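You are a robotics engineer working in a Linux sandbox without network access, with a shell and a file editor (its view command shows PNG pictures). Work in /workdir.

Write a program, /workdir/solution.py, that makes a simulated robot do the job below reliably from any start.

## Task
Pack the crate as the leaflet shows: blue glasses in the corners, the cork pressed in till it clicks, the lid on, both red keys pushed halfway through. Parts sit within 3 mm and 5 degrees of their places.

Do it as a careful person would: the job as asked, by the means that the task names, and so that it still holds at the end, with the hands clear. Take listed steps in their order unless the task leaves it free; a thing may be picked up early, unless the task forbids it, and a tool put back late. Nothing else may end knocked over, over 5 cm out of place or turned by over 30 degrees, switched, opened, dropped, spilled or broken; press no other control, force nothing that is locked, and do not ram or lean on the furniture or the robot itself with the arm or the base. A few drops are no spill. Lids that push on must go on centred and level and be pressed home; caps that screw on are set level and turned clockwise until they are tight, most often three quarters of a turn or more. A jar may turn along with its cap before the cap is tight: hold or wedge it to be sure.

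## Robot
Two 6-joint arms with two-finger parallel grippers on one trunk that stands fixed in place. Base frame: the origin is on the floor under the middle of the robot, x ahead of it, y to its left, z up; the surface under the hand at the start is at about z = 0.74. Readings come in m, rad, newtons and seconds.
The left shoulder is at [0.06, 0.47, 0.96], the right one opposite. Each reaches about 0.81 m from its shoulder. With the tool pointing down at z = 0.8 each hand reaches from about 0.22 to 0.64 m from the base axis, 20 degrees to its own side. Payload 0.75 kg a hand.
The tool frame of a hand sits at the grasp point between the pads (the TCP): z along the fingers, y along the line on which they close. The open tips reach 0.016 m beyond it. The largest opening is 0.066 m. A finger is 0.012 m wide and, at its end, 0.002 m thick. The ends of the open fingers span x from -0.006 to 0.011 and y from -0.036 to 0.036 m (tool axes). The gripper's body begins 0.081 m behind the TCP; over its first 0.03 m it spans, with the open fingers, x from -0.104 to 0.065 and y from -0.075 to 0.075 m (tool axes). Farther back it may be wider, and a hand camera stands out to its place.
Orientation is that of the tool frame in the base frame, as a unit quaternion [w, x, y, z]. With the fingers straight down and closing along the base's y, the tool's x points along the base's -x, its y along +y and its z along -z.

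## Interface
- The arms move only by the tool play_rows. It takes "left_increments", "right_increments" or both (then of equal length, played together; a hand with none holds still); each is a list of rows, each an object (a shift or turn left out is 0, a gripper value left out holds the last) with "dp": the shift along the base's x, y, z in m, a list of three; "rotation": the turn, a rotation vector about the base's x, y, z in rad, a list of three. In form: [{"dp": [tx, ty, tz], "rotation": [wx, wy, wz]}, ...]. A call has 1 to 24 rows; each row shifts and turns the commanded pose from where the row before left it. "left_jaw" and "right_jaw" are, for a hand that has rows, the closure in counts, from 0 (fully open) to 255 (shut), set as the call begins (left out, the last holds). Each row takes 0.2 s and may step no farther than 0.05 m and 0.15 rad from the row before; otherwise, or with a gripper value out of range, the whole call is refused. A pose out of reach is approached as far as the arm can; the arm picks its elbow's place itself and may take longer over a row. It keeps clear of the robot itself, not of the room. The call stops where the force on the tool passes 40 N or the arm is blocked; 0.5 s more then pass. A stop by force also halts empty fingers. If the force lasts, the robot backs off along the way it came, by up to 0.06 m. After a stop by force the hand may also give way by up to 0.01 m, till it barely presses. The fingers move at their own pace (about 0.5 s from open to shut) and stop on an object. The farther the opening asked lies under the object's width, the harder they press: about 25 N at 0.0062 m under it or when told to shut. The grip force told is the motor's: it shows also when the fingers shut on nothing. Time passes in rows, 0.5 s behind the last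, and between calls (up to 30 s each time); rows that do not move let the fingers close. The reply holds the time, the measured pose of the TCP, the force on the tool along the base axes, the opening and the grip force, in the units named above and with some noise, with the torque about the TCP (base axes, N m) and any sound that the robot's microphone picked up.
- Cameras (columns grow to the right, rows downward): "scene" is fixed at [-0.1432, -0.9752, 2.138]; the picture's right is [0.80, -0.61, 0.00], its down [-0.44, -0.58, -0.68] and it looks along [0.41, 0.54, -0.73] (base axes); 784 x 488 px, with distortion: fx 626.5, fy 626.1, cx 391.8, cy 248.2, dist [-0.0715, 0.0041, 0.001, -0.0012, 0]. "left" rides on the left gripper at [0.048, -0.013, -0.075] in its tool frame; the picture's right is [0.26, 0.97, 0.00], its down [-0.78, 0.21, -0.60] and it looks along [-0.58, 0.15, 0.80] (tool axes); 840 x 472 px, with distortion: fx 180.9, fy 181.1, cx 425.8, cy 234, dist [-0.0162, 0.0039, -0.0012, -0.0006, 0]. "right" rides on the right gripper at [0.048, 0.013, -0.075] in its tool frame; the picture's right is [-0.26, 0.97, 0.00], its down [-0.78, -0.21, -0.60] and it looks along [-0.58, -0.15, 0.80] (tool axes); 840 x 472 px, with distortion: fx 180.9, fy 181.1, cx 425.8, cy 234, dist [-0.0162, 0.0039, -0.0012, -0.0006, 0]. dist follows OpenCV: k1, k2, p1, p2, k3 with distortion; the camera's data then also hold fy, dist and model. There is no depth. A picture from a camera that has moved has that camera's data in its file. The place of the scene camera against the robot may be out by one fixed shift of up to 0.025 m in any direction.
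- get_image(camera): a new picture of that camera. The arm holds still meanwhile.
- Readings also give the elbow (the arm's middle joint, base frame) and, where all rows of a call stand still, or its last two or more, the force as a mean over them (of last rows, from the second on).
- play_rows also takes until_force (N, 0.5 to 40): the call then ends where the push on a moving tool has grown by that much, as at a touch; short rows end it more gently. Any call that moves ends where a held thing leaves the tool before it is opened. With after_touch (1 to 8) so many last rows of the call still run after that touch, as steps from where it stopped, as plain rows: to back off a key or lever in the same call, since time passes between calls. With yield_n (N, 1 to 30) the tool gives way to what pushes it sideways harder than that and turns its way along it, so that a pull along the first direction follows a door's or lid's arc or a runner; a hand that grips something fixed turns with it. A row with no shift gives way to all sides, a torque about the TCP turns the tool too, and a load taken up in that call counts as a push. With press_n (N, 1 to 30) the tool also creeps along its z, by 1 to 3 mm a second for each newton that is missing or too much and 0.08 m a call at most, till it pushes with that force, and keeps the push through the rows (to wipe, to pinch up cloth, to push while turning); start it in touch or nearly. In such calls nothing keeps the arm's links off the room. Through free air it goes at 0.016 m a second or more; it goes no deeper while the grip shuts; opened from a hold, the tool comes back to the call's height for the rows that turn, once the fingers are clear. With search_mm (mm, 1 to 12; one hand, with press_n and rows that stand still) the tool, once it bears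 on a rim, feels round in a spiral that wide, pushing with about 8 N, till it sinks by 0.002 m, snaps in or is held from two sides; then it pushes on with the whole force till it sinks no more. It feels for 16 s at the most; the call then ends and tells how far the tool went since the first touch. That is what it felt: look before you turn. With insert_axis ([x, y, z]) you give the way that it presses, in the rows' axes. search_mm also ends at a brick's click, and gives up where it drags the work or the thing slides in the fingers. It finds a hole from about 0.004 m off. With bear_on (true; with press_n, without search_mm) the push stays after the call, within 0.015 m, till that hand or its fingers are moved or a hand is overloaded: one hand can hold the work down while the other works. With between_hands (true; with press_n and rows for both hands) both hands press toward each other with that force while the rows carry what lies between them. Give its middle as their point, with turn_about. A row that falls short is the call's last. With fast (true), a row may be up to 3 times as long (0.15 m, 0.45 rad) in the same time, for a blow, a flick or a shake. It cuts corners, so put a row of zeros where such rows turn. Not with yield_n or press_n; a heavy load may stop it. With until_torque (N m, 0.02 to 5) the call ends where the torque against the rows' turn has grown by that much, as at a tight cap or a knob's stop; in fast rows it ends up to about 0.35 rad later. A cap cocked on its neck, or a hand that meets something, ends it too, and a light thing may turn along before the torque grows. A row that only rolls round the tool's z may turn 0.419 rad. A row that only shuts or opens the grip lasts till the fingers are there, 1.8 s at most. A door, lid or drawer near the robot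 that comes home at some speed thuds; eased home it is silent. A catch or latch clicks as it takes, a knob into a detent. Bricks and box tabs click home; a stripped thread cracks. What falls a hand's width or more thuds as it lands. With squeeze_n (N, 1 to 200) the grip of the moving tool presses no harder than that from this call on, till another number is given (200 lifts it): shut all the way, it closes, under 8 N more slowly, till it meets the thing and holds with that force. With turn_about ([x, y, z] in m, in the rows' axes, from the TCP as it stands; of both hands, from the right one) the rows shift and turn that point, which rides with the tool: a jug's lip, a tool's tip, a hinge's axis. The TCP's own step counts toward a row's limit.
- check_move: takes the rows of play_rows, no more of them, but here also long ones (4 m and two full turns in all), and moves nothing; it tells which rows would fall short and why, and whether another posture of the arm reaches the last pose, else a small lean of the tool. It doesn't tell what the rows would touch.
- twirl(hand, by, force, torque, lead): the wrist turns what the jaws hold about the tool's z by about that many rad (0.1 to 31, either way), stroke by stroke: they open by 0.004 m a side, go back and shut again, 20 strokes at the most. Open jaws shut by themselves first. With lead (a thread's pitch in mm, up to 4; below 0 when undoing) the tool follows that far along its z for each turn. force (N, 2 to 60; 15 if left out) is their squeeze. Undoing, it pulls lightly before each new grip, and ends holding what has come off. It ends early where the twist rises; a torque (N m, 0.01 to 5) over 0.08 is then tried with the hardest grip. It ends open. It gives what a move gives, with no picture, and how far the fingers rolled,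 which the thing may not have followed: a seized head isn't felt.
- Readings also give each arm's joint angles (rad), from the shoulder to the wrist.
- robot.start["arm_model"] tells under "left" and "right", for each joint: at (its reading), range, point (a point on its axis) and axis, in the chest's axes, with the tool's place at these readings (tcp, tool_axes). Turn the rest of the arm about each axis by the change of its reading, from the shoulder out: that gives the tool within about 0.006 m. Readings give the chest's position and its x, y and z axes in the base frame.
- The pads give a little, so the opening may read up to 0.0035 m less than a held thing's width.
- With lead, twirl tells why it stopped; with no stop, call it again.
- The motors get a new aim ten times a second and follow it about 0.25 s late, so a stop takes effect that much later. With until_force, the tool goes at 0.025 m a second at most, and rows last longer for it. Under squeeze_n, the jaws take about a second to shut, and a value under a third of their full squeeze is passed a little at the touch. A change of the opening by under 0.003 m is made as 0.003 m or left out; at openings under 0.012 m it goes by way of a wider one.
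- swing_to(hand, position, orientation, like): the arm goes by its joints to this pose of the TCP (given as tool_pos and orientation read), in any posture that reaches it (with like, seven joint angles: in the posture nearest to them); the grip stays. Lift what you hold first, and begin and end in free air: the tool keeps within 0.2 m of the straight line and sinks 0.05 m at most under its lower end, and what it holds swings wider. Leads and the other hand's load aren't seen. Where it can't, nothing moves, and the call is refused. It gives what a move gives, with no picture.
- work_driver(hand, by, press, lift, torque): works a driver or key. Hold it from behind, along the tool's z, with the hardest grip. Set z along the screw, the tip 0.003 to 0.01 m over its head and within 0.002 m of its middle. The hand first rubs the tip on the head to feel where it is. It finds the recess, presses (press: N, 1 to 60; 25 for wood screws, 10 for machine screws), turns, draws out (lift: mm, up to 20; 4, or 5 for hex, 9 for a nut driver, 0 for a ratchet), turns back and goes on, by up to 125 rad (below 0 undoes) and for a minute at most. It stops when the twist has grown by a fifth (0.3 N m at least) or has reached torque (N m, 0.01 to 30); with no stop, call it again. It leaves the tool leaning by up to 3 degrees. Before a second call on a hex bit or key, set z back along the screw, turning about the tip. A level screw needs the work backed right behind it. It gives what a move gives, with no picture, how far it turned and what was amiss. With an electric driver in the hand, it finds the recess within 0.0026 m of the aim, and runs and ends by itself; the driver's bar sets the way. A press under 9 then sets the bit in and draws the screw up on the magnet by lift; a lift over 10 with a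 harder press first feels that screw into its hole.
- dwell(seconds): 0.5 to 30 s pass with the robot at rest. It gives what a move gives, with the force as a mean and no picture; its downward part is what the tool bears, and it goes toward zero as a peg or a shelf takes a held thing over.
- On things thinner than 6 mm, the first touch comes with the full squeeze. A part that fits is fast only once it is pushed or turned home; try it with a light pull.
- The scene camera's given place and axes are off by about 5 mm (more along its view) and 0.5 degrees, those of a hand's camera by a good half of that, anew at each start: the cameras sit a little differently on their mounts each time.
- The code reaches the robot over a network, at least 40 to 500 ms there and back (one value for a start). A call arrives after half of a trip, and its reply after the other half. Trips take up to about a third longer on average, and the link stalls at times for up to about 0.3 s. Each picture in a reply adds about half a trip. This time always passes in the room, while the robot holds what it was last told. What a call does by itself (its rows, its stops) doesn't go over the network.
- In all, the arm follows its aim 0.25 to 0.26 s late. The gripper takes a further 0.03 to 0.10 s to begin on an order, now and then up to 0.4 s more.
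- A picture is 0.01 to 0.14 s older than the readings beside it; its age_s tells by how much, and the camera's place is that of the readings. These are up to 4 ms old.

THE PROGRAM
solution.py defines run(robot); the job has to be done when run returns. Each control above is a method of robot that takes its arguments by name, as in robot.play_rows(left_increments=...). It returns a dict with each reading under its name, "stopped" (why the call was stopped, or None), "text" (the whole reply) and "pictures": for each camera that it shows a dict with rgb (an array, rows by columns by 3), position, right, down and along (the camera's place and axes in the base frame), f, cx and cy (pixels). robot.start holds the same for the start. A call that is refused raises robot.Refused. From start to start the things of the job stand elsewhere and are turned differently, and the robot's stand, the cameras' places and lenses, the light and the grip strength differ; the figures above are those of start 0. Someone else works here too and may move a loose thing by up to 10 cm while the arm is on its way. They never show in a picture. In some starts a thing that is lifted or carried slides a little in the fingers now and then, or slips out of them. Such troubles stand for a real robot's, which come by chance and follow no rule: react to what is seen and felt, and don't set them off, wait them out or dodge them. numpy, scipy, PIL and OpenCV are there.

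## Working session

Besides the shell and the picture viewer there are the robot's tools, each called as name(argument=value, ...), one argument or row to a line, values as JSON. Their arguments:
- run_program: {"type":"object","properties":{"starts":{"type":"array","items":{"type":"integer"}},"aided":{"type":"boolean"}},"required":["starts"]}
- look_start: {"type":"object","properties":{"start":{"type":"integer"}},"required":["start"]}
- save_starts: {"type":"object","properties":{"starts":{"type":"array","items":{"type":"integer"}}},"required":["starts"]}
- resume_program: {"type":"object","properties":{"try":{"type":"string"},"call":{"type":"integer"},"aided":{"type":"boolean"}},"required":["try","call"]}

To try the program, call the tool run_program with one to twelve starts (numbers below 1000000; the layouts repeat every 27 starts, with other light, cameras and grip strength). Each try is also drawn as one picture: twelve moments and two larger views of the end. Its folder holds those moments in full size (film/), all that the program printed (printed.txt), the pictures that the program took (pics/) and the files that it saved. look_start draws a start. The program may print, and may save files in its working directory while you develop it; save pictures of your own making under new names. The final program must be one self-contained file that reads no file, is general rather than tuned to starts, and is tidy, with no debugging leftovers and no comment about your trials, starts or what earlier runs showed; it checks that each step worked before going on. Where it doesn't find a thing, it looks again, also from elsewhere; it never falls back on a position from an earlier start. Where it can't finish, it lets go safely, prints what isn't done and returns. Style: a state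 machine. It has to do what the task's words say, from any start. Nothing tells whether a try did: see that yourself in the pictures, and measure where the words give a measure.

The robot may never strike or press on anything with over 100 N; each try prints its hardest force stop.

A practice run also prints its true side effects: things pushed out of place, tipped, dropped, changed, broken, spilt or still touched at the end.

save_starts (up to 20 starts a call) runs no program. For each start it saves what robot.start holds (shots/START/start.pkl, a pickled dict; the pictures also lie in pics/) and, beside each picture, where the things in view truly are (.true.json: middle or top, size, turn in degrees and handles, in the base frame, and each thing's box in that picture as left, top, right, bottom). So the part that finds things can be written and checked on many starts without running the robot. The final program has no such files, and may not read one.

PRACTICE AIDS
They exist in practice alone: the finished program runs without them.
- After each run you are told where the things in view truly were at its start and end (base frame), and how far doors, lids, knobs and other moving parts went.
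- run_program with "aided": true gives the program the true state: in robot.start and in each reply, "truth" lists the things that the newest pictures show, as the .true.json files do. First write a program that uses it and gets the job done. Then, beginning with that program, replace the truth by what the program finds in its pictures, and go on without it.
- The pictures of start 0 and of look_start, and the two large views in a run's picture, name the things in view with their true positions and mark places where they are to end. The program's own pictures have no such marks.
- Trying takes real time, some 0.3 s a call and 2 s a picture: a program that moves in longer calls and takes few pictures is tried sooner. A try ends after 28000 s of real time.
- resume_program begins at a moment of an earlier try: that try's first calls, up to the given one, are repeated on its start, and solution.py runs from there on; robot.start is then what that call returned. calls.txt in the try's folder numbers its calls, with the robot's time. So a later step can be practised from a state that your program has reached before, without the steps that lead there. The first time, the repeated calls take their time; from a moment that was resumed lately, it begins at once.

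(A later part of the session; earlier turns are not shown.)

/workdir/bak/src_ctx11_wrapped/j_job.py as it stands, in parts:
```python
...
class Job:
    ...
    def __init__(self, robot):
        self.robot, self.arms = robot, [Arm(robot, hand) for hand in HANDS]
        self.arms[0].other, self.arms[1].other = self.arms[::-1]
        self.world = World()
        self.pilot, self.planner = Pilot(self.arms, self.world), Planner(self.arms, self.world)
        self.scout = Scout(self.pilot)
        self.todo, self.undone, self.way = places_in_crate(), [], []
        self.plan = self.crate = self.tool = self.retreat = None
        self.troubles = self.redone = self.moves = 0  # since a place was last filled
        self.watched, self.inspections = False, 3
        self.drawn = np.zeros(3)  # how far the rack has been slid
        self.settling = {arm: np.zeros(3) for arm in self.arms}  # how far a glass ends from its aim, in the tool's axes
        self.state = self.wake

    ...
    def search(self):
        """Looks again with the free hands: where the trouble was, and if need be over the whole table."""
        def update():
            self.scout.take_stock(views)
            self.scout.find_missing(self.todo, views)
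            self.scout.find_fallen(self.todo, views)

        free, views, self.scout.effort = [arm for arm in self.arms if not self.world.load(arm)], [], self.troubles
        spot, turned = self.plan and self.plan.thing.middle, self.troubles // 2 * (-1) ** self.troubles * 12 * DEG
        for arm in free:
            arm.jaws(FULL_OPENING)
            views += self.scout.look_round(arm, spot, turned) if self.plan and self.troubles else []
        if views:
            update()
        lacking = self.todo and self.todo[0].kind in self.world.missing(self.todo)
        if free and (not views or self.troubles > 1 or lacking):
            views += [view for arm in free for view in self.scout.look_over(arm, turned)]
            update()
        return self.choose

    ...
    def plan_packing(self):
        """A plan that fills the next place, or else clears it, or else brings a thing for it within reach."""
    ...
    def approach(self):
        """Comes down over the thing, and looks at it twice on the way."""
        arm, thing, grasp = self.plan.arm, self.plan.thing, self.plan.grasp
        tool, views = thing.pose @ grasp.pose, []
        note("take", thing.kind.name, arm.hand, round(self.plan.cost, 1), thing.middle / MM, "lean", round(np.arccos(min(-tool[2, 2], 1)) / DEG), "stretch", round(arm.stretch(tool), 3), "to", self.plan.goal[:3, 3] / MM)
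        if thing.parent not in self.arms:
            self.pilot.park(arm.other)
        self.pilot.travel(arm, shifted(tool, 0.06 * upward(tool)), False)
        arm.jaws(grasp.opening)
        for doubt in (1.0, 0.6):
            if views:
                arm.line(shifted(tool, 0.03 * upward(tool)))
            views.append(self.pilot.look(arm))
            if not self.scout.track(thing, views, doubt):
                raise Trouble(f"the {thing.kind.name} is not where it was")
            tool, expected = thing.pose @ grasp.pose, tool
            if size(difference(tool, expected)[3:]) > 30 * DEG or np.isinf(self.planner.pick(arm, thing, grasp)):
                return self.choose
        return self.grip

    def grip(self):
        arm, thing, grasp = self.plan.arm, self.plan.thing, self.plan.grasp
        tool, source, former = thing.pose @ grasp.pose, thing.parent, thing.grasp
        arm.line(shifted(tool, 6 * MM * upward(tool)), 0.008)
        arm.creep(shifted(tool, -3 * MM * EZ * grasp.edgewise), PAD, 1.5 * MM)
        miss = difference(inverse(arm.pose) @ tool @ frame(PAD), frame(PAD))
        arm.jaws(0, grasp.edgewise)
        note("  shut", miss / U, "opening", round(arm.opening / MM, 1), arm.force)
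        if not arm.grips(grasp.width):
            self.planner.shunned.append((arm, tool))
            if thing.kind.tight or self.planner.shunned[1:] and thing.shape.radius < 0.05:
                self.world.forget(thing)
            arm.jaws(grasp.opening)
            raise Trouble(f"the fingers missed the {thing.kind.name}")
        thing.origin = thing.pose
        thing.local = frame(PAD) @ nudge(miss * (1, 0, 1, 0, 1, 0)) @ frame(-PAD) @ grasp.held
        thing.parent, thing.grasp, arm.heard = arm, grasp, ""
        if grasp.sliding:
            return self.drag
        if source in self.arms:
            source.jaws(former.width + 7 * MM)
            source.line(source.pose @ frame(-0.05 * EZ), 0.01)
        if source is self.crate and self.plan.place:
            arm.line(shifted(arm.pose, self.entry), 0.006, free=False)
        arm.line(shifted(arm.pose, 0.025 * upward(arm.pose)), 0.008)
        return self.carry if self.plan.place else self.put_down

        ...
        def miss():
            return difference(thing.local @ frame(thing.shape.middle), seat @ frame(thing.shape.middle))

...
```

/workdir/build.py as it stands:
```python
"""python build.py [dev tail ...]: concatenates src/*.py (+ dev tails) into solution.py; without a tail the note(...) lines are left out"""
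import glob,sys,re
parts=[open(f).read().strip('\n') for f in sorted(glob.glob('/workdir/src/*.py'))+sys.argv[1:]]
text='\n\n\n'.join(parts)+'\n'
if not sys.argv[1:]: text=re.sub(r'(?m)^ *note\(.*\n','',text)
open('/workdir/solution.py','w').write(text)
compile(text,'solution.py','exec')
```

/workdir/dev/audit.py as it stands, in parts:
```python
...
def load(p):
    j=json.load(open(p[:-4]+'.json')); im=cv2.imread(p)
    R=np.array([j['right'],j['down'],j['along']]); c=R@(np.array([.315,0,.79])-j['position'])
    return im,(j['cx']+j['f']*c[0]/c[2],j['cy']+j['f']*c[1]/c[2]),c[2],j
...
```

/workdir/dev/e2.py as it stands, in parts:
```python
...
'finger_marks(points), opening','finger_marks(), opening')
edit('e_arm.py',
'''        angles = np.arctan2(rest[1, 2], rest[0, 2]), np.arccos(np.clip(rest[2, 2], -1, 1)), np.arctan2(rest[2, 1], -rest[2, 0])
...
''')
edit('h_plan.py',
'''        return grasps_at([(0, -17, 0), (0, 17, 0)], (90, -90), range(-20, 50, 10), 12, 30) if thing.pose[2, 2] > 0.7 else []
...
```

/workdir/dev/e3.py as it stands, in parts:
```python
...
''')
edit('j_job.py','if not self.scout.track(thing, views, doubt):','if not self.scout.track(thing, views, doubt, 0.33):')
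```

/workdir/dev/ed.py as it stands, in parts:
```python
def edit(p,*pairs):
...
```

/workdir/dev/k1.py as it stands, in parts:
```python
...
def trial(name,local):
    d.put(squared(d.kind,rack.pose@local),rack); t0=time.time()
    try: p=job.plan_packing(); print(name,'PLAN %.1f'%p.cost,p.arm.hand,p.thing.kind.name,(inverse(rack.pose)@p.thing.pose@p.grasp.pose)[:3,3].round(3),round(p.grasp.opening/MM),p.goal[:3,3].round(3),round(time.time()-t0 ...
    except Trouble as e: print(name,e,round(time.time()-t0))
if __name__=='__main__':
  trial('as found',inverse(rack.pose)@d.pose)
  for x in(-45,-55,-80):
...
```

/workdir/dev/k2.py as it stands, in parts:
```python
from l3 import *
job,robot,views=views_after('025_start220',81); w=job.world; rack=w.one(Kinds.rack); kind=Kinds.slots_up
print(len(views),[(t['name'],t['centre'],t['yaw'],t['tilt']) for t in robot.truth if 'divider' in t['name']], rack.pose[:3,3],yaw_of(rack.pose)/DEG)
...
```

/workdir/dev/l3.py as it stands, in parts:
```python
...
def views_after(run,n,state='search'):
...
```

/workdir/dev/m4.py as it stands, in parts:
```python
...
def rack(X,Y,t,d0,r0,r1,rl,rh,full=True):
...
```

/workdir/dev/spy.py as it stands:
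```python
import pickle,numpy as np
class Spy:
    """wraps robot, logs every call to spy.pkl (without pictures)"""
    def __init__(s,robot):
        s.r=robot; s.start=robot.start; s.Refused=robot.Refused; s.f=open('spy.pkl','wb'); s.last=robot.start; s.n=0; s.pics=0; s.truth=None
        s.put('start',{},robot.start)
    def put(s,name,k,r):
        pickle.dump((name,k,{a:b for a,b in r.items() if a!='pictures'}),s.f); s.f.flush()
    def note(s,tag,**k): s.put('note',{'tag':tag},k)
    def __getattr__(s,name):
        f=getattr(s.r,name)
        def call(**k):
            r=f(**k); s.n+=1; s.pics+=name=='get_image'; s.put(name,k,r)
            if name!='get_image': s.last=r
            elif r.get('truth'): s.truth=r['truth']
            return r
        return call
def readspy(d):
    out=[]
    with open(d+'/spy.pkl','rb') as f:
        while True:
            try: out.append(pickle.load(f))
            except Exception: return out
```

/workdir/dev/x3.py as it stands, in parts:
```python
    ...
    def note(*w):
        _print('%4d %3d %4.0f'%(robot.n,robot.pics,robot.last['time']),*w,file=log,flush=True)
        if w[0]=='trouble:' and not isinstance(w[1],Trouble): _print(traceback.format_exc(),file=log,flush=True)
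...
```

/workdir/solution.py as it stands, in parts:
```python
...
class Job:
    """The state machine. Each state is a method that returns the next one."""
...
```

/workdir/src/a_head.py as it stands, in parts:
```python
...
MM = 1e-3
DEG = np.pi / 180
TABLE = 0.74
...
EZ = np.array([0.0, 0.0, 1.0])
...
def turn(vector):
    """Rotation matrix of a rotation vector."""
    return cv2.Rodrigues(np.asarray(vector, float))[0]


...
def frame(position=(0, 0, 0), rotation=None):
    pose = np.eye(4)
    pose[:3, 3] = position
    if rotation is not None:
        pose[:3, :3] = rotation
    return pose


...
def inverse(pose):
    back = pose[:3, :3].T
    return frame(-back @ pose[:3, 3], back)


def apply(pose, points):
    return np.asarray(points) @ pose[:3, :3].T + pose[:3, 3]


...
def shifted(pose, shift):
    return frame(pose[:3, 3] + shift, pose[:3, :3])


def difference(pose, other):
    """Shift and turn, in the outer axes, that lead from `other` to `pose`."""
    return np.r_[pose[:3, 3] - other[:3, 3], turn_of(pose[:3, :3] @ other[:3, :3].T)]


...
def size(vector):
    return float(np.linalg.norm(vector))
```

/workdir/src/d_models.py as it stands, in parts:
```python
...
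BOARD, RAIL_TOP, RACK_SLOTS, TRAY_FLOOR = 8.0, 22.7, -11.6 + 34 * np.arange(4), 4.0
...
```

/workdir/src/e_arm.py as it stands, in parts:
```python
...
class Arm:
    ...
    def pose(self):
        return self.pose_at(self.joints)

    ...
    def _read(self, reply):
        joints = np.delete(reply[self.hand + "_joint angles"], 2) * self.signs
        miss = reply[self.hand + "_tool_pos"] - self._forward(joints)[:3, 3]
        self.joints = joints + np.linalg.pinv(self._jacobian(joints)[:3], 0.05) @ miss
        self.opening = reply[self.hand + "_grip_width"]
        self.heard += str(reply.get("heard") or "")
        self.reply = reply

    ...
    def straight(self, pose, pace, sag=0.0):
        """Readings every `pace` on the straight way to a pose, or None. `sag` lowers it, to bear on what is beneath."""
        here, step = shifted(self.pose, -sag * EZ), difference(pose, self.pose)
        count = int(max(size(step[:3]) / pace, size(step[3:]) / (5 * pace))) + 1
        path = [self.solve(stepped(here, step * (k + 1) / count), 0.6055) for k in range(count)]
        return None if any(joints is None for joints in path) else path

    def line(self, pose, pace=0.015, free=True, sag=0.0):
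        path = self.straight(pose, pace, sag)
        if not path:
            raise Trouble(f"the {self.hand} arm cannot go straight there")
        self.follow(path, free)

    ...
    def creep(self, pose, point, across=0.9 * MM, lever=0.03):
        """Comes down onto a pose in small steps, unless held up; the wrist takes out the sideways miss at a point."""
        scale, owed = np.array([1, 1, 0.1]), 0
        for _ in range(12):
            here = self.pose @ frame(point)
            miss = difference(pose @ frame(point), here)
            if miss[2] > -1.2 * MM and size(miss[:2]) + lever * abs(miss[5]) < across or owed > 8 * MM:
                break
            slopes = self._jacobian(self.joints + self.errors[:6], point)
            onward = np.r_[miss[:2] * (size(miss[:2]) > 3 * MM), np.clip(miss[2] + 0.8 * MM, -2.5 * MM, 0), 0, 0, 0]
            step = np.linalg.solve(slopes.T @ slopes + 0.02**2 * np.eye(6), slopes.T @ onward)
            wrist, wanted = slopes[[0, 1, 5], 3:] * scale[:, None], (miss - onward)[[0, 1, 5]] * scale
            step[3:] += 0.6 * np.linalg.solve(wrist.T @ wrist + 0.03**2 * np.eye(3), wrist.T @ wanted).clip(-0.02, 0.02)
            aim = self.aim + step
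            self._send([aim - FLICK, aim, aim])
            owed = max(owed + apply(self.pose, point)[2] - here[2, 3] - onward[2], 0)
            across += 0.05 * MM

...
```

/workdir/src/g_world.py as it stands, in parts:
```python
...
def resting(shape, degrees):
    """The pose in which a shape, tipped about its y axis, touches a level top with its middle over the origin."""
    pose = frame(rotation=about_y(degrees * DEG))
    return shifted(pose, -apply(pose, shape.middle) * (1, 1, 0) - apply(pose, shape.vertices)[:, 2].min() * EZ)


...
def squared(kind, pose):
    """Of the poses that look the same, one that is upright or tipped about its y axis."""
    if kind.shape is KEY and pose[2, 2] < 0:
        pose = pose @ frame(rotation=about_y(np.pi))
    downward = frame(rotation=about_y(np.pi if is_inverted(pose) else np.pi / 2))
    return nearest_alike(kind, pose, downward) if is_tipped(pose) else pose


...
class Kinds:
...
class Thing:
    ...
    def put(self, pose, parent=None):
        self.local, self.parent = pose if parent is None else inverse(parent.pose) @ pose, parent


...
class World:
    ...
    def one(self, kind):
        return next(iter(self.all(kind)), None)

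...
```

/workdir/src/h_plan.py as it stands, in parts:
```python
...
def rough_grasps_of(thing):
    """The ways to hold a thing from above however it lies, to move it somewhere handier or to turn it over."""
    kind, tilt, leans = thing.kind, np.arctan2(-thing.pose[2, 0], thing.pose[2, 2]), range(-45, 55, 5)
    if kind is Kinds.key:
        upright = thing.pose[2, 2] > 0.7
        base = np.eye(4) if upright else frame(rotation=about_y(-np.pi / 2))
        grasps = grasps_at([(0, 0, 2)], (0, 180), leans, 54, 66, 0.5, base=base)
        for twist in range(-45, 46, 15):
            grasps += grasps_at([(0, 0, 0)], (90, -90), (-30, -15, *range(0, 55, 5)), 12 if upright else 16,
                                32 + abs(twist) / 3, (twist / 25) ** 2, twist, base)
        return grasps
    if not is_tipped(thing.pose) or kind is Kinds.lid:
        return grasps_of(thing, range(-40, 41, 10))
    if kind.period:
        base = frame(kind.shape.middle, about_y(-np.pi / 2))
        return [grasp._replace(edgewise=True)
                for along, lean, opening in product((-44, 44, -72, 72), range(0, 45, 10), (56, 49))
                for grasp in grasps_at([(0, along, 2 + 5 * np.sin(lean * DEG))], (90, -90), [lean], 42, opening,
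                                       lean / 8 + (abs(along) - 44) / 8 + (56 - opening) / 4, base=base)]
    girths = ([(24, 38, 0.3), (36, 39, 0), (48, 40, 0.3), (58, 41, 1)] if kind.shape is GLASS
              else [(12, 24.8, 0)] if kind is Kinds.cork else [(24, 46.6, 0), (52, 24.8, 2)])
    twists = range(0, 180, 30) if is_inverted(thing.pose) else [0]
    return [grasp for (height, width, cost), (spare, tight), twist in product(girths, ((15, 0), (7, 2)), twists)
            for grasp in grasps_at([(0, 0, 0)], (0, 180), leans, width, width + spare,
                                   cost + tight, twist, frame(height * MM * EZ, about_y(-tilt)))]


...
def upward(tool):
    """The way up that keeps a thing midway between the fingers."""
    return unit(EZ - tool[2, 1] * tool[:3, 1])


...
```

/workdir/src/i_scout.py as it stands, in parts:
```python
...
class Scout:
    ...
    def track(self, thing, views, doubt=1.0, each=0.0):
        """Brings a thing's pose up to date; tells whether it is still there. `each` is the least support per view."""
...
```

View /workdir/v/a.png

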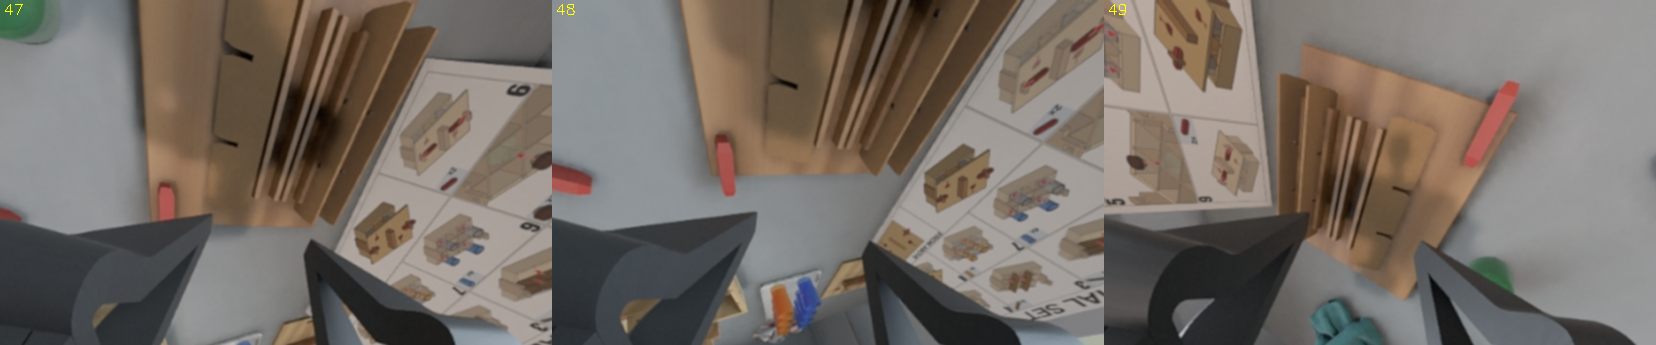

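```bash
cd /workdir/dev; cp -r ../src ../bak/src_ctx12_a; python - <<'E'
from ed import edit
edit('j_job.py',
"""        self.drawn = np.zeros(3)  # how far the rack has been slid
""","""        self.drawn = np.zeros(3)  # how far the rack has been slid
        self.searched = []  # the views of the last search
""",
"""            update()
        return self.choose

    # -- states: deciding""","""            update()
        self.searched = views
        return self.choose

    # -- states: deciding""",
'''        """Comes down over the thing, and looks at it twice on the way."""
''','''        """Comes down over the thing, and looks at it twice on the way. A fallen divider takes more views than that."""
''',
"""        tool, views = thing.pose @ grasp.pose, []
""","""        tool, views = thing.pose @ grasp.pose, list(self.searched) if grasp.edgewise else []
""",
"""            if views:
                arm.line(shifted(tool, 0.03 * upward(tool)))
""","""            if doubt < 1:
                arm.line(shifted(tool, 0.03 * upward(tool)))
""",
"shifted(tool, -3 * MM * EZ * grasp.edgewise)","shifted(tool, -5.5 * MM * EZ * grasp.edgewise)")
edit('h_plan.py',
"product((-44, 44, -72, 72), range(0, 45, 10), (56, 49))","product((-44, 44, -76, 76), range(0, 45, 10), (56, 49))",
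"[(0, along, 2 + 5 * np.sin(lean * DEG))]","[(0, along, 4.5 + 5 * np.sin(lean * DEG))]")
edit('e_arm.py',
"""        scale, owed = np.array([1, 1, 0.1]), 0
""","""        scale, owed, before = np.array([1, 1, 0.1]), 0, self.force[2]
""",
"""            if miss[2] > -1.2 * MM and size(miss[:2]) + lever * abs(miss[5]) < across or owed > 8 * MM:
                break
""","""            held_up = owed > 8 * MM or self.force[2] > before + 15
            if held_up or miss[2] > -1.2 * MM and size(miss[:2]) + lever * abs(miss[5]) < across:
                break
""",
"here[2, 3] - onward[2], 0)","here[2, 3] - slopes[2] @ step, 0)",
"""        self.opening = reply[self.hand + "_grip_width"]
""","""        self.opening, self.force = reply[self.hand + "_grip_width"], np.array(reply[self.hand + "_force"])
""")
E
sed -i '/^Arm.force=property/d' x3.py; grep -n "force" rp.py lib.py inject.py | head -3
cat > k3.py <<'E'
from l3 import *
job,robot,old=views_after('025_start220',81)
j2,r2,new=views_after('025_start220',142,'choose'); w=j2.world
j3,r3,new2=views_after('025_start220',148,'choose'); j4,r4,new3=views_after('025_start220',152,'choose')
d=[t for t in w.things if t.kind is Kinds.slots_up and not t.place][0]; rack=w.one(Kinds.rack); p0=d.pose
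for v in (new,new2,new3,new+new2):
    d.put(p0,rack); print(j2.scout.track(d,old+v,1.0,0.33),difference(d.pose,p0)/U)
def trial(name,local):
    d.put(squared(d.kind,rack.pose@local),rack); t0=time.time()
    try: p=j2.plan_packing(); print(name,'PLAN %.1f'%p.cost,p.arm.hand,p.thing.kind.name,(inverse(rack.pose)@p.thing.pose@p.grasp.pose)[:3,3]/MM,round(p.grasp.opening/MM),p.goal[:3,3]/MM,round(time.time()-t0))
    except Trouble as e: print(name,e,round(time.time()-t0))
trial('as found',inverse(rack.pose)@p0)
for x in(-42,-45,-50,-55,-65,-80):
    for s in (90,-90): trial(f'flat {x} {s}',frame((x*MM,0,BOARD*MM))@resting(d.shape,s))
for x in(-10,0,8,20):
    for s in (90,-90): trial(f'on rails {x} {s}',frame((x*MM,0,RAIL_TOP*MM))@resting(d.shape,s))
E
python k3.py
```

```text
True [-0.5 -0.  -8.3  3.1  7.2  0.8]
True [ 0.1 -1.  -7.8  1.7  5.3 -0.4]
True [-0.5 -0.6 -5.   2.   2.7 -0.2]
True [-1.8  0.4 -4.5  1.6  1.2  0.8]
as found PLAN 3.7 left divider with its slots up [-41.3 -47.5  37.5] 56 [420.   14.8 911.1] 0
flat -42 90 the divider with its slots up is out of reach 1
flat -42 -90 the divider with its slots up is out of reach 1
flat -45 90 the divider with its slots up is out of reach 1
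flat -45 -90 the divider with its slots up is out of reach 1
flat -50 90 PLAN 18.3 left divider with its slots up [-50.  -77.7  29.4] 49 [370.   14.8 911.1] 0
flat -50 -90 PLAN 18.1 left divider with its slots up [-50.   77.7  29.4] 49 [370.   14.8 911.1] 0
flat -55 90 PLAN 4.0 left divider with its slots up [-55.  49.  26.] 49 [420.   14.8 911.1] 0
flat -55 -90 PLAN 4.0 left divider with its slots up [-55. -49.  26.] 49 [420.   14.8 911.1] 0
flat -65 90 PLAN 2.3 left divider with its slots up [-65.  49.  26.] 56 [420.   14.8 911.1] 0
flat -65 -90 PLAN 2.2 left divider with its slots up [-65. -49.  26.] 56 [420.   14.8 911.1] 0
flat -80 90 PLAN 2.3 left divider with its slots up [-80.  49.  26.] 56 [420.   14.8 911.1] 0
flat -80 -90 PLAN 2.2 left divider with its slots up [-80. -49.  26.] 56 [420.   14.8 911.1] 0
on rails -10 90 PLAN 2.2 left divider with its slots up [-10.   49.   40.7] 56 [420.   14.8 911.1] 0
on rails -10 -90 PLAN 2.2 left divider with its slots up [-10.  -49.   40.7] 56 [420.   14.8 911.1] 0
on rails 0 90 PLAN 2.2 left divider with its slots up [-0.  49.  40.7] 56 [420.   14.8 911.1] 0
on rails 0 -90 PLAN 2.2 left divider with its slots up [  0.  -49.   40.7] 56 [420.   14.8 911.1] 0
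on rails 8 90 PLAN 2.2 left divider with its slots up [ 8.  49.  40.7] 56 [420.   14.8 911.1] 0
on rails 8 -90 PLAN 2.2 left divider with its slots up [  8.  -49.   40.7] 56 [420.   14.8 911.1] 0
on rails 20 90 the divider with its slots up is out of reach 1
on rails 20 -90 the divider with its slots up is out of reach 1
```

```bash
cd /workdir/dev; cat inject.py
```

```text
# exec'd inside run(): SPEC = {start: (kinds kept in todo or None, [(kind name, nth lift, phase, share)])}
_start=int(re.search(r'start(\d+)',os.getcwd()).group(1))
if _start in SPEC:
    _keep,_drops=SPEC[_start]
    if _keep is not None:
        job.todo=[job.todo[i] for i in _keep]+[p for i,p in enumerate(job.todo) if i not in _keep]
        _rest=len(job.todo)-len(_keep); _choose=Job.choose
        def choose(self):
            return self.finish if len(self.todo)<=_rest else _choose(self)
        Job.choose=choose
    def _install(job=job,drops=list(_drops)):
        lifts={}; st={'n':None}; grip0=Job.grip; follow0=Arm.follow
        def grip(self):
            k=self.plan.thing.kind.name; st['n']=0; st['kind']=k; st['counted']=False
            return grip0(self)
        grip.__name__='grip'; Job.grip=grip
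        def follow(self,path,free=True):
            load=job.world.load(self)
            if load is not None and st['n'] is not None:
                if not st['counted']: lifts[st['kind']]=lifts.get(st['kind'],0)+1; st['counted']=True
                st['n']+=1
                for d in drops:
                    if d[0] in st['kind'] and d[1]==lifts[st['kind']] and d[2]==st['n']:
                        drops.remove(d); cut=max(1,int(len(path)*d[3]))
                        follow0(self,path[:cut],free); note('INJECT drop',st['kind'],self.pose[:3,3]/MM)
                        self._send([self.aim]*4,**{self.hand+'_jaw':0}); self._send([self.aim]*4,**{self.hand+'_jaw':255})
                        raise Trouble('injected slip')
            follow0(self,path,free)
        Arm.follow=follow
    _install()
```

```bash
cd /workdir/dev; python - <<'E'
s=open('inject.py').read()
s=s.replace("""; note('INJECT drop',st['kind'],self.pose[:3,3]/MM)
""","""
                        if len(d)>4:
                            rack=job.world.one(Kinds.rack).pose; o=load.origin; foot_=apply(o,load.shape.middle)*(1,1,0)+(0,0,TABLE+d[6]*MM)
                            R=turn(rack[:3,1]*d[5]*DEG); want=frame(foot_+rack[:3,0]*d[4]*MM,R@o[:3,:3])@inverse(load.local)
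                            follow0(self,self.straight(shifted(want,.03*EZ),.01)); follow0(self,self.straight(want,.006))
                        note('INJECT drop',st['kind'],self.pose[:3,3]/MM)
""")
open('inject.py','w').write(s)
E
cat > mode.py <<'E'
def setup(job):
    g=globals(); g['job']=job
    g['SPEC']={220:([0,1],[('slots up',1,2,0.5)]),
      243:([0,1],[('slots up',1,2,0.5,-7,-22,30)]),244:([0,1],[('slots up',1,2,0.5,-25,-22,18)]),245:([0,1],[('slots up',1,2,0.5,-42,15,18)]),
      247:([0,1],[('slots up',2,2,0.5,-6,-22,30)]),248:([0,1,2],[('slots down',1,2,0.5,-6,-22,30)]),251:([0,1,2,3],[('slots down',2,2,0.5,-6,-22,30)]),
      252:([0,1],[('slots up',1,2,0.5,6,12,30)]),254:([0,1],[('slots up',1,2,0.5,-14,-22,30)])}
    exec(open('/workdir/dev/inject.py').read(),g)
E
cd ..; python build.py dev/x3.py
```

```text
(no output)
```

run_program(
  starts=[220,243,244,245,247,248,251,252,254],
  aided=true,
)

```text
start 220: the program ran to its end; ended at 527 s after 229 calls; force stops 0; side effects: none; picture: runs/028_start220/film.png
truly, at the start (base frame, m): plywood crate middle [0.462, 0.039, 0.798], turned -87.0 degrees; crate lid middle [0.719, -0.206, 0.757], turned -96.0 degrees; card divider middle [0.527, 0.291, 0.769], turned -98.0 degrees; card divider middle [0.56, 0.286, 0.769], turned -98.0 degrees; card divider middle [0.594, 0.282, 0.769], turned -98.0 degrees; card divider middle [0.628, 0.277, 0.769], turned -98.0 degrees; green flask middle [0.376, 0.331, 0.769], turned -84.0 degrees; red lid key middle [0.435, 0.207, 0.756], turned 83.0 degrees; red lid key middle [0.304, 0.217, 0.748], turned 145.0 degrees; blue cordial glass middle [0.543, -0.122, 0.779], turned 89.0 degrees; blue cordial glass middle [0.542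, -0.188, 0.779], turned 89.0 degrees; blue cordial glass middle [0.54, -0.254, 0.779], turned 89.0 degrees; blue cordial glass middle [0.539, -0.32, 0.779], turned 89.0 degrees; orange cordial glass middle [0.477, -0.121, 0.779], turned 89.0 degrees; orange cordial glass middle [0.476, -0.187, 0.779], turned 89.0 degrees; orange cordial glass middle [0.474, -0.253, 0.779], turned 89.0 degrees
truly, at the end (base frame, m): plywood crate middle [0.307, 0.001, 0.798], turned -90.0 degrees; crate lid middle [0.719, -0.206, 0.757], turned -96.0 degrees; card divider middle [0.28, 0.002, 0.769], turned 90.0 degrees; card divider middle [0.334, 0.002, 0.769], turned -90.0 degrees; card divider middle [0.594, 0.281, 0.769], turned -98.0 degrees; card divider middle [0.627, 0.277, 0.769], turned -98.0 degrees; green flask middle [0.376, 0.331, 0.769], turned -84.0 degrees; red lid key middle [0.434, 0.207, 0.756], turned 83.0 degrees; blue cordial glass middle [0.543, -0.122, 0.779], turned 89.0 degrees; blue cordial glass middle [0.542, -0.188, 0.779], turned 89.0 degrees; blue cordial glass middle [0.54, -0.254, 0.779], turned 89.0 degrees; blue cordial glass middle [0.539, -0.32, 0.779], turned 89.0 degrees; orange cordial glass middle [0.477, -0.121, 0.779], turned 89.0 degrees; orange cordial glass middle [0.476, -0.187, 0.779], turned 89.0 degrees; orange cordial glass middle [0.474, -0.253, 0.779], turned 89.0 degrees; orange cordial glass middle [0.473, -0.319, 0.779], turned 89.0 degrees

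start 243: the program ran to its end; ended at 504 s after 232 calls; force stops 0; side effects: none; picture: runs/028_start243/film.png
truly, at the start (base frame, m): plywood crate middle [0.461, 0.06, 0.798], turned -91.0 degrees; crate lid middle [0.728, -0.242, 0.757], turned -106.0 degrees; card divider middle [0.526, 0.318, 0.769], turned -92.0 degrees; card divider middle [0.56, 0.317, 0.769], turned -92.0 degrees; card divider middle [0.594, 0.316, 0.769], turned -92.0 degrees; card divider middle [0.628, 0.315, 0.769], turned -92.0 degrees; green flask middle [0.446, 0.394, 0.777], turned 161.0 degrees; red lid key middle [0.481, 0.267, 0.756], turned -78.0 degrees; red lid key middle [0.609, 0.089, 0.748], turned 15.0 degrees; blue cordial glass middle [0.548, -0.149, 0.779], turned 79.0 degrees; blue cordial glass middle [0.536, -0.214, 0.779], turned 79.0 degrees; blue cordial glass middle [0.524, -0.279, 0.779], turned 79.0 degrees; blue cordial glass middle [0.512, -0.344, 0.779], turned 79.0 degrees; orange cordial glass middle [0.483, -0.137, 0.779], turned 79.0 degrees; orange cordial glass middle [0.471, -0.202, 0.779], turned 79.0 degrees; orange cordial glass middle [0.459, -0.267, 0.779], turned 79.0 degrees
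truly, at the end (base frame, m): plywood crate middle [0.323, -0.007, 0.798], turned -90.0 degrees; crate lid middle [0.728, -0.242, 0.757], turned -106.0 degrees; card divider middle [0.495, 0.318, 0.765], turned -99.0 degrees; card divider middle [0.351, -0.007, 0.769], turned -90.0 degrees; card divider middle [0.596, 0.316, 0.769], turned -91.0 degrees; card divider middle [0.63, 0.315, 0.769], turned -91.0 degrees; green flask middle [0.446, 0.393, 0.777], turned 162.0 degrees; red lid key middle [0.478, 0.267, 0.756], turned -77.0 degrees; red lid key middle [0.609, 0.089, 0.748], turned 15.0 degrees; blue cordial glass middle [0.548, -0.149, 0.779], turned 79.0 degrees; blue cordial glass middle [0.536, -0.214, 0.779], turned 79.0 degrees; blue cordial glass middle [0.524, -0.279, 0.779], turned 79.0 degrees; blue cordial glass middle [0.512, -0.344, 0.779], turned 79.0 degrees; orange cordial glass middle [0.483, -0.137, 0.779], turned 79.0 degrees; orange cordial glass middle [0.471, -0.202, 0.779], turned 79.0 degrees; orange cordial glass middle [0.459, -0.267, 0.779], turned 79.0 degrees

start 244: the program ran to its end; ended at 634 s after 270 calls; force stops 0; side effects: none; picture: runs/028_start244/film.png
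truly, at the start (base frame, m): plywood crate middle [0.471, 0.06, 0.798], turned -79.0 degrees; crate lid middle [0.709, -0.223, 0.757], turned -80.0 degrees; card divider middle [0.528, 0.31, 0.769], turned -90.0 degrees; card divider middle [0.562, 0.31, 0.769], turned -90.0 degrees; card divider middle [0.596, 0.31, 0.769], turned -90.0 degrees; card divider middle [0.63, 0.31, 0.769], turned -90.0 degrees; green flask middle [0.421, 0.405, 0.774], turned 63.0 degrees; red lid key middle [0.304, 0.257, 0.748], turned 118.0 degrees; red lid key middle [0.384, 0.208, 0.748], turned 166.0 degrees; blue cordial glass middle [0.529, -0.118, 0.779], turned 93.0 degrees; blue cordial glass middle [0.532, -0.184, 0.779], turned 93.0 degrees; blue cordial glass middle [0.536, -0.25, 0.779], turned 93.0 degrees; blue cordial glass middle [0.539, -0.316, 0.779], turned 93.0 degrees; orange cordial glass middle [0.463, -0.121, 0.779], turned 93.0 degrees; orange cordial glass middle [0.466, -0.187, 0.779], turned 93.0 degrees; orange cordial glass middle [0.47, -0.253, 0.779], turned 93.0 degrees
truly, at the end (base frame, m): plywood crate middle [0.317, 0.002, 0.798], turned -89.0 degrees; crate lid middle [0.709, -0.223, 0.757], turned -80.0 degrees; card divider middle [0.494, 0.31, 0.749], turned -90.0 degrees; card divider middle [0.345, 0.002, 0.769], turned -89.0 degrees; card divider middle [0.593, 0.31, 0.769], turned -90.0 degrees; card divider middle [0.627, 0.31, 0.769], turned -90.0 degrees; green flask middle [0.418, 0.405, 0.774], turned 62.0 degrees; red lid key middle [0.384, 0.208, 0.748], turned 166.0 degrees; blue cordial glass middle [0.529, -0.118, 0.779], turned 93.0 degrees; blue cordial glass middle [0.532, -0.184, 0.779], turned 93.0 degrees;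 blue cordial glass middle [0.536, -0.25, 0.779], turned 93.0 degrees; blue cordial glass middle [0.539, -0.316, 0.779], turned 93.0 degrees; orange cordial glass middle [0.463, -0.121, 0.779], turned 93.0 degrees; orange cordial glass middle [0.466, -0.187, 0.779], turned 93.0 degrees; orange cordial glass middle [0.47, -0.253, 0.779], turned 93.0 degrees; orange cordial glass middle [0.473, -0.319, 0.779], turned 93.0 degrees

start 245: the program ran to its end; ended at 517 s after 222 calls; force stops 0; side effects: none; picture: runs/028_start245/film.png
truly, at the start (base frame, m): plywood crate middle [0.484, 0.027, 0.798], turned -95.0 degrees; crate lid middle [0.699, -0.234, 0.757], turned -95.0 degrees; card divider middle [0.527, 0.301, 0.769], turned -97.0 degrees; card divider middle [0.561, 0.297, 0.769], turned -97.0 degrees; card divider middle [0.594, 0.292, 0.769], turned -97.0 degrees; card divider middle [0.628, 0.288, 0.769], turned -97.0 degrees; green flask middle [0.461, 0.414, 0.777], turned 101.0 degrees; red lid key middle [0.291, 0.195, 0.748], turned -38.0 degrees; red lid key middle [0.481, 0.241, 0.756], turned -97.0 degrees; blue cordial glass middle [0.537, -0.142, 0.779], turned 89.0 degrees; blue cordial glass middle [0.535, -0.208, 0.779], turned 89.0 degrees; blue cordial glass middle [0.534, -0.274, 0.779], turned 89.0 degrees; blue cordial glass middle [0.532, -0.34, 0.779], turned 89.0 degrees; orange cordial glass middle [0.471, -0.141, 0.779], turned 89.0 degrees; orange cordial glass middle [0.469, -0.207, 0.779], turned 89.0 degrees; orange cordial glass middle [0.468, -0.273, 0.779], turned 89.0 degrees
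truly, at the end (base frame, m): plywood crate middle [0.316, 0.004, 0.798], turned -90.0 degrees; crate lid middle [0.699, -0.234, 0.757], turned -95.0 degrees; card divider middle [0.484, 0.304, 0.76], turned -101.0 degrees; card divider middle [0.344, 0.004, 0.769], turned -90.0 degrees; card divider middle [0.594, 0.292, 0.769], turned -97.0 degrees; card divider middle [0.627, 0.288, 0.769], turned -97.0 degrees; green flask middle [0.461, 0.415, 0.777], turned 100.0 degrees; red lid key middle [0.291, 0.195, 0.748], turned -38.0 degrees; red lid key middle [0.479, 0.24, 0.756], turned -97.0 degrees; blue cordial glass middle [0.537, -0.142, 0.779], turned 89.0 degrees; blue cordial glass middle [0.535, -0.208, 0.779], turned 89.0 degrees; blue cordial glass middle [0.534, -0.274, 0.779], turned 89.0 degrees; blue cordial glass middle [0.532, -0.34, 0.779], turned 89.0 degrees; orange cordial glass middle [0.471, -0.141, 0.779], turned 89.0 degrees; orange cordial glass middle [0.469, -0.207, 0.779], turned 89.0 degrees; orange cordial glass middle [0.468, -0.273, 0.779], turned 89.0 degrees

start 247: the program ran to its end; ended at 725 s after 289 calls; force stops 0; side effects: none; picture: runs/028_start247/film.png
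truly, at the start (base frame, m): plywood crate middle [0.462, 0.039, 0.798], turned -87.0 degrees; crate lid middle [0.719, -0.206, 0.757], turned -96.0 degrees; card divider middle [0.527, 0.291, 0.769], turned -98.0 degrees; card divider middle [0.56, 0.286, 0.769], turned -98.0 degrees; card divider middle [0.594, 0.282, 0.769], turned -98.0 degrees; card divider middle [0.628, 0.277, 0.769], turned -98.0 degrees; green flask middle [0.376, 0.331, 0.769], turned -84.0 degrees; red lid key middle [0.435, 0.207, 0.756], turned 83.0 degrees; red lid key middle [0.304, 0.217, 0.748], turned 145.0 degrees; blue cordial glass middle [0.543, -0.122, 0.779], turned 89.0 degrees; blue cordial glass middle [0.542, -0.188, 0.779], turned 89.0 degrees; blue cordial glass middle [0.54, -0.254, 0.779], turned 89.0 degrees; blue cordial glass middle [0.539, -0.32, 0.779], turned 89.0 degrees; orange cordial glass middle [0.477, -0.121, 0.779], turned 89.0 degrees; orange cordial glass middle [0.476, -0.187, 0.779], turned 89.0 degrees; orange cordial glass middle [0.474, -0.253, 0.779], turned 89.0 degrees
truly, at the end (base frame, m): plywood crate middle [0.31, 0.002, 0.798], turned -90.0 degrees; crate lid middle [0.719, -0.206, 0.757], turned -96.0 degrees; card divider middle [0.338, 0.001, 0.769], turned -90.0 degrees; card divider middle [0.533, 0.289, 0.764], turned -98.0 degrees; card divider middle [0.591, 0.282, 0.769], turned -98.0 degrees; card divider middle [0.625, 0.278, 0.769], turned -98.0 degrees; green flask middle [0.376, 0.331, 0.769], turned -84.0 degrees; red lid key middle [0.432, 0.208, 0.756], turned 83.0 degrees; red lid key middle [0.304, 0.217, 0.748], turned 145.0 degrees; blue cordial glass middle [0.543, -0.122, 0.779], turned 89.0 degrees;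 blue cordial glass middle [0.542, -0.188, 0.779], turned 89.0 degrees; blue cordial glass middle [0.54, -0.254, 0.779], turned 89.0 degrees; blue cordial glass middle [0.539, -0.32, 0.779], turned 89.0 degrees; orange cordial glass middle [0.477, -0.121, 0.779], turned 89.0 degrees; orange cordial glass middle [0.476, -0.187, 0.779], turned 89.0 degrees; orange cordial glass middle [0.474, -0.253, 0.779], turned 89.0 degrees

start 248: the program ran to its end; ended at 413 s after 212 calls; force stops 0; side effects: none; picture: runs/028_start248/film.png
truly, at the start (base frame, m): plywood crate middle [0.491, 0.024, 0.798], turned -87.0 degrees; crate lid middle [0.702, -0.256, 0.757], turned -89.0 degrees; card divider middle [0.528, 0.31, 0.769], turned -90.0 degrees; card divider middle [0.562, 0.31, 0.769], turned -90.0 degrees; card divider middle [0.596, 0.31, 0.769], turned -90.0 degrees; card divider middle [0.63, 0.31, 0.769], turned -90.0 degrees; green flask middle [0.449, 0.356, 0.777], turned 20.0 degrees; red lid key middle [0.372, 0.189, 0.748], turned 104.0 degrees; red lid key middle [0.63, 0.138, 0.748], turned 77.0 degrees; blue cordial glass middle [0.53, -0.153, 0.779], turned 94.0 degrees; blue cordial glass middle [0.535, -0.219, 0.779], turned 94.0 degrees; blue cordial glass middle [0.54, -0.285, 0.779], turned 94.0 degrees; blue cordial glass middle [0.545, -0.351, 0.779], turned 94.0 degrees; orange cordial glass middle [0.465, -0.158, 0.779], turned 94.0 degrees; orange cordial glass middle [0.469, -0.224, 0.779], turned 94.0 degrees; orange cordial glass middle [0.474, -0.29, 0.779], turned 94.0 degrees
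truly, at the end (base frame, m): plywood crate middle [0.313, -0.003, 0.798], turned -90.0 degrees; crate lid middle [0.702, -0.256, 0.757], turned -89.0 degrees; card divider middle [0.34, -0.002, 0.769], turned -90.0 degrees; card divider middle [0.285, -0.003, 0.769], turned -90.0 degrees; card divider middle [0.564, 0.309, 0.764], turned -91.0 degrees; card divider middle [0.313, -0.03, 0.769], turned 0.0 degrees; green flask middle [0.443, 0.357, 0.777], turned 20.0 degrees; red lid key middle [0.372, 0.189, 0.748], turned 104.0 degrees; red lid key middle [0.63, 0.138, 0.748], turned 77.0 degrees; blue cordial glass middle [0.53, -0.153, 0.779], turned 94.0 degrees; blue cordial glass middle [0.535, -0.219, 0.779], turned 94.0 degrees; blue cordial glass middle [0.54, -0.285, 0.779], turned 94.0 degrees; blue cordial glass middle [0.545, -0.351, 0.779], turned 94.0 degrees; orange cordial glass middle [0.465, -0.158, 0.779], turned 94.0 degrees; orange cordial glass middle [0.469, -0.224, 0.779], turned 94.0 degrees; orange cordial glass middle [0.474, -0.29, 0.779], turned 94.0 degrees

start 251: the program ran to its end; ended at 600 s after 293 calls; force stops 0; side effects: none; picture: runs/028_start251/film.png
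truly, at the start (base frame, m): plywood crate middle [0.464, 0.066, 0.798], turned -92.0 degrees; crate lid middle [0.714, -0.23, 0.757], turned -79.0 degrees; card divider middle [0.532, 0.298, 0.769], turned -92.0 degrees; card divider middle [0.566, 0.297, 0.769], turned -92.0 degrees; card divider middle [0.6, 0.296, 0.769], turned -92.0 degrees; card divider middle [0.634, 0.295, 0.769], turned -92.0 degrees; green flask middle [0.423, 0.391, 0.773], turned 162.0 degrees; red lid key middle [0.361, 0.302, 0.748], turned 149.0 degrees; red lid key middle [0.392, 0.212, 0.748], turned 141.0 degrees; blue cordial glass middle [0.537, -0.132, 0.779], turned 84.0 degrees; blue cordial glass middle [0.531, -0.197, 0.779], turned 84.0 degrees; blue cordial glass middle [0.524, -0.263, 0.779], turned 84.0 degrees; blue cordial glass middle [0.517, -0.328, 0.779], turned 84.0 degrees; orange cordial glass middle [0.472, -0.125, 0.779], turned 84.0 degrees; orange cordial glass middle [0.465, -0.191, 0.779], turned 84.0 degrees; orange cordial glass middle [0.458, -0.256, 0.779], turned 84.0 degrees
truly, at the end (base frame, m): plywood crate middle [0.314, 0.003, 0.798], turned -89.0 degrees; crate lid middle [0.714, -0.23, 0.757], turned -79.0 degrees; card divider middle [0.341, 0.004, 0.769], turned -89.0 degrees; card divider middle [0.286, 0.002, 0.769], turned -89.0 degrees; card divider middle [0.603, 0.296, 0.764], turned -92.0 degrees; green flask middle [0.421, 0.392, 0.773], turned 163.0 degrees; red lid key middle [0.361, 0.302, 0.748], turned 149.0 degrees; red lid key middle [0.392, 0.212, 0.748], turned 141.0 degrees; blue cordial glass middle [0.537, -0.132, 0.779], turned 84.0 degrees; blue cordial glass middle [0.531, -0.197, 0.779], turned 84.0 degrees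; blue cordial glass middle [0.524, -0.263, 0.779], turned 84.0 degrees; blue cordial glass middle [0.517, -0.328, 0.779], turned 84.0 degrees; orange cordial glass middle [0.472, -0.125, 0.779], turned 84.0 degrees; orange cordial glass middle [0.465, -0.191, 0.779], turned 84.0 degrees; orange cordial glass middle [0.458, -0.256, 0.779], turned 84.0 degrees; orange cordial glass middle [0.452, -0.322, 0.779], turned 84.0 degrees

start 252: the program ran to its end; ended at 733 s after 293 calls; force stops 0; side effects: none; picture: runs/028_start252/film.png
truly, at the start (base frame, m): plywood crate middle [0.494, 0.046, 0.798], turned -91.0 degrees; crate lid middle [0.723, -0.243, 0.757], turned -81.0 degrees; card divider middle [0.528, 0.31, 0.769], turned -90.0 degrees; card divider middle [0.562, 0.31, 0.769], turned -90.0 degrees; card divider middle [0.596, 0.31, 0.769], turned -90.0 degrees; card divider middle [0.63, 0.31, 0.769], turned -90.0 degrees; green flask middle [0.288, 0.342, 0.769], turned -144.0 degrees; red lid key middle [0.513, 0.187, 0.753], turned -44.0 degrees; red lid key middle [0.35, 0.186, 0.748], turned 57.0 degrees; blue cordial glass middle [0.548, -0.117, 0.779], turned 87.0 degrees; blue cordial glass middle [0.544, -0.183, 0.779], turned 87.0 degrees; blue cordial glass middle [0.54, -0.249, 0.779], turned 87.0 degrees; blue cordial glass middle [0.536, -0.315, 0.779], turned 87.0 degrees; orange cordial glass middle [0.482, -0.113, 0.779], turned 87.0 degrees; orange cordial glass middle [0.478, -0.179, 0.779], turned 87.0 degrees; orange cordial glass middle [0.474, -0.245, 0.779], turned 87.0 degrees
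truly, at the end (base frame, m): plywood crate middle [0.312, 0.003, 0.798], turned -89.0 degrees; crate lid middle [0.723, -0.243, 0.757], turned -81.0 degrees; card divider middle [0.554, 0.31, 0.764], turned -90.0 degrees; card divider middle [0.34, 0.004, 0.769], turned -89.0 degrees; card divider middle [0.612, 0.31, 0.769], turned -90.0 degrees; card divider middle [0.646, 0.31, 0.769], turned -90.0 degrees; green flask middle [0.288, 0.342, 0.769], turned -144.0 degrees; red lid key middle [0.521, 0.186, 0.753], turned -55.0 degrees; red lid key middle [0.35, 0.186, 0.748], turned 57.0 degrees; blue cordial glass middle [0.548, -0.117, 0.779], turned 87.0 degrees; blue cordial glass middle [0.544, -0.183, 0.779], turned 87.0 degrees; blue cordial glass middle [0.54, -0.249, 0.779], turned 87.0 degrees; blue cordial glass middle [0.536, -0.315, 0.779], turned 87.0 degrees; orange cordial glass middle [0.482, -0.113, 0.779], turned 87.0 degrees; orange cordial glass middle [0.478, -0.179, 0.779], turned 87.0 degrees; orange cordial glass middle [0.474, -0.245, 0.779], turned 87.0 degrees

start 254: the program ran to its end; ended at 754 s after 329 calls; force stops 0; side effects: none; picture: runs/028_start254/film.png
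truly, at the start (base frame, m): plywood crate middle [0.503, 0.035, 0.798], turned -90.0 degrees; crate lid middle [0.707, -0.219, 0.757], turned -82.0 degrees; card divider middle [0.536, 0.308, 0.769], turned -90.0 degrees; card divider middle [0.57, 0.309, 0.769], turned -90.0 degrees; card divider middle [0.604, 0.309, 0.769], turned -90.0 degrees; card divider middle [0.638, 0.309, 0.769], turned -90.0 degrees; green flask middle [0.358, 0.333, 0.769], turned 123.0 degrees; red lid key middle [0.313, 0.204, 0.748], turned -144.0 degrees; red lid key middle [0.377, 0.085, 0.748], turned -96.0 degrees; blue cordial glass middle [0.538, -0.131, 0.779], turned 90.0 degrees; blue cordial glass middle [0.538, -0.197, 0.779], turned 90.0 degrees; blue cordial glass middle [0.538, -0.263, 0.779], turned 90.0 degrees; blue cordial glass middle [0.538, -0.329, 0.779], turned 90.0 degrees; orange cordial glass middle [0.472, -0.131, 0.779], turned 90.0 degrees; orange cordial glass middle [0.472, -0.197, 0.779], turned 90.0 degrees; orange cordial glass middle [0.472, -0.263, 0.779], turned 90.0 degrees
truly, at the end (base frame, m): plywood crate middle [0.315, 0.005, 0.798], turned -89.0 degrees; crate lid middle [0.707, -0.219, 0.757], turned -82.0 degrees; card divider middle [0.495, 0.308, 0.749], turned -90.0 degrees; card divider middle [0.342, 0.005, 0.769], turned -89.0 degrees; card divider middle [0.601, 0.309, 0.769], turned -89.0 degrees; card divider middle [0.635, 0.309, 0.769], turned -89.0 degrees; green flask middle [0.358, 0.333, 0.769], turned 123.0 degrees; red lid key middle [0.313, 0.204, 0.748], turned -144.0 degrees; red lid key middle [0.264, 0.263, 0.748], turned 30.0 degrees; blue cordial glass middle [0.538, -0.131, 0.779], turned 90.0 degrees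; blue cordial glass middle [0.538, -0.197, 0.779], turned 90.0 degrees; blue cordial glass middle [0.538, -0.263, 0.779], turned 90.0 degrees; blue cordial glass middle [0.538, -0.329, 0.779], turned 90.0 degrees; orange cordial glass middle [0.472, -0.131, 0.779], turned 90.0 degrees; orange cordial glass middle [0.472, -0.197, 0.779], turned 90.0 degrees; orange cordial glass middle [0.472, -0.263, 0.779], turned 90.0 degrees
```

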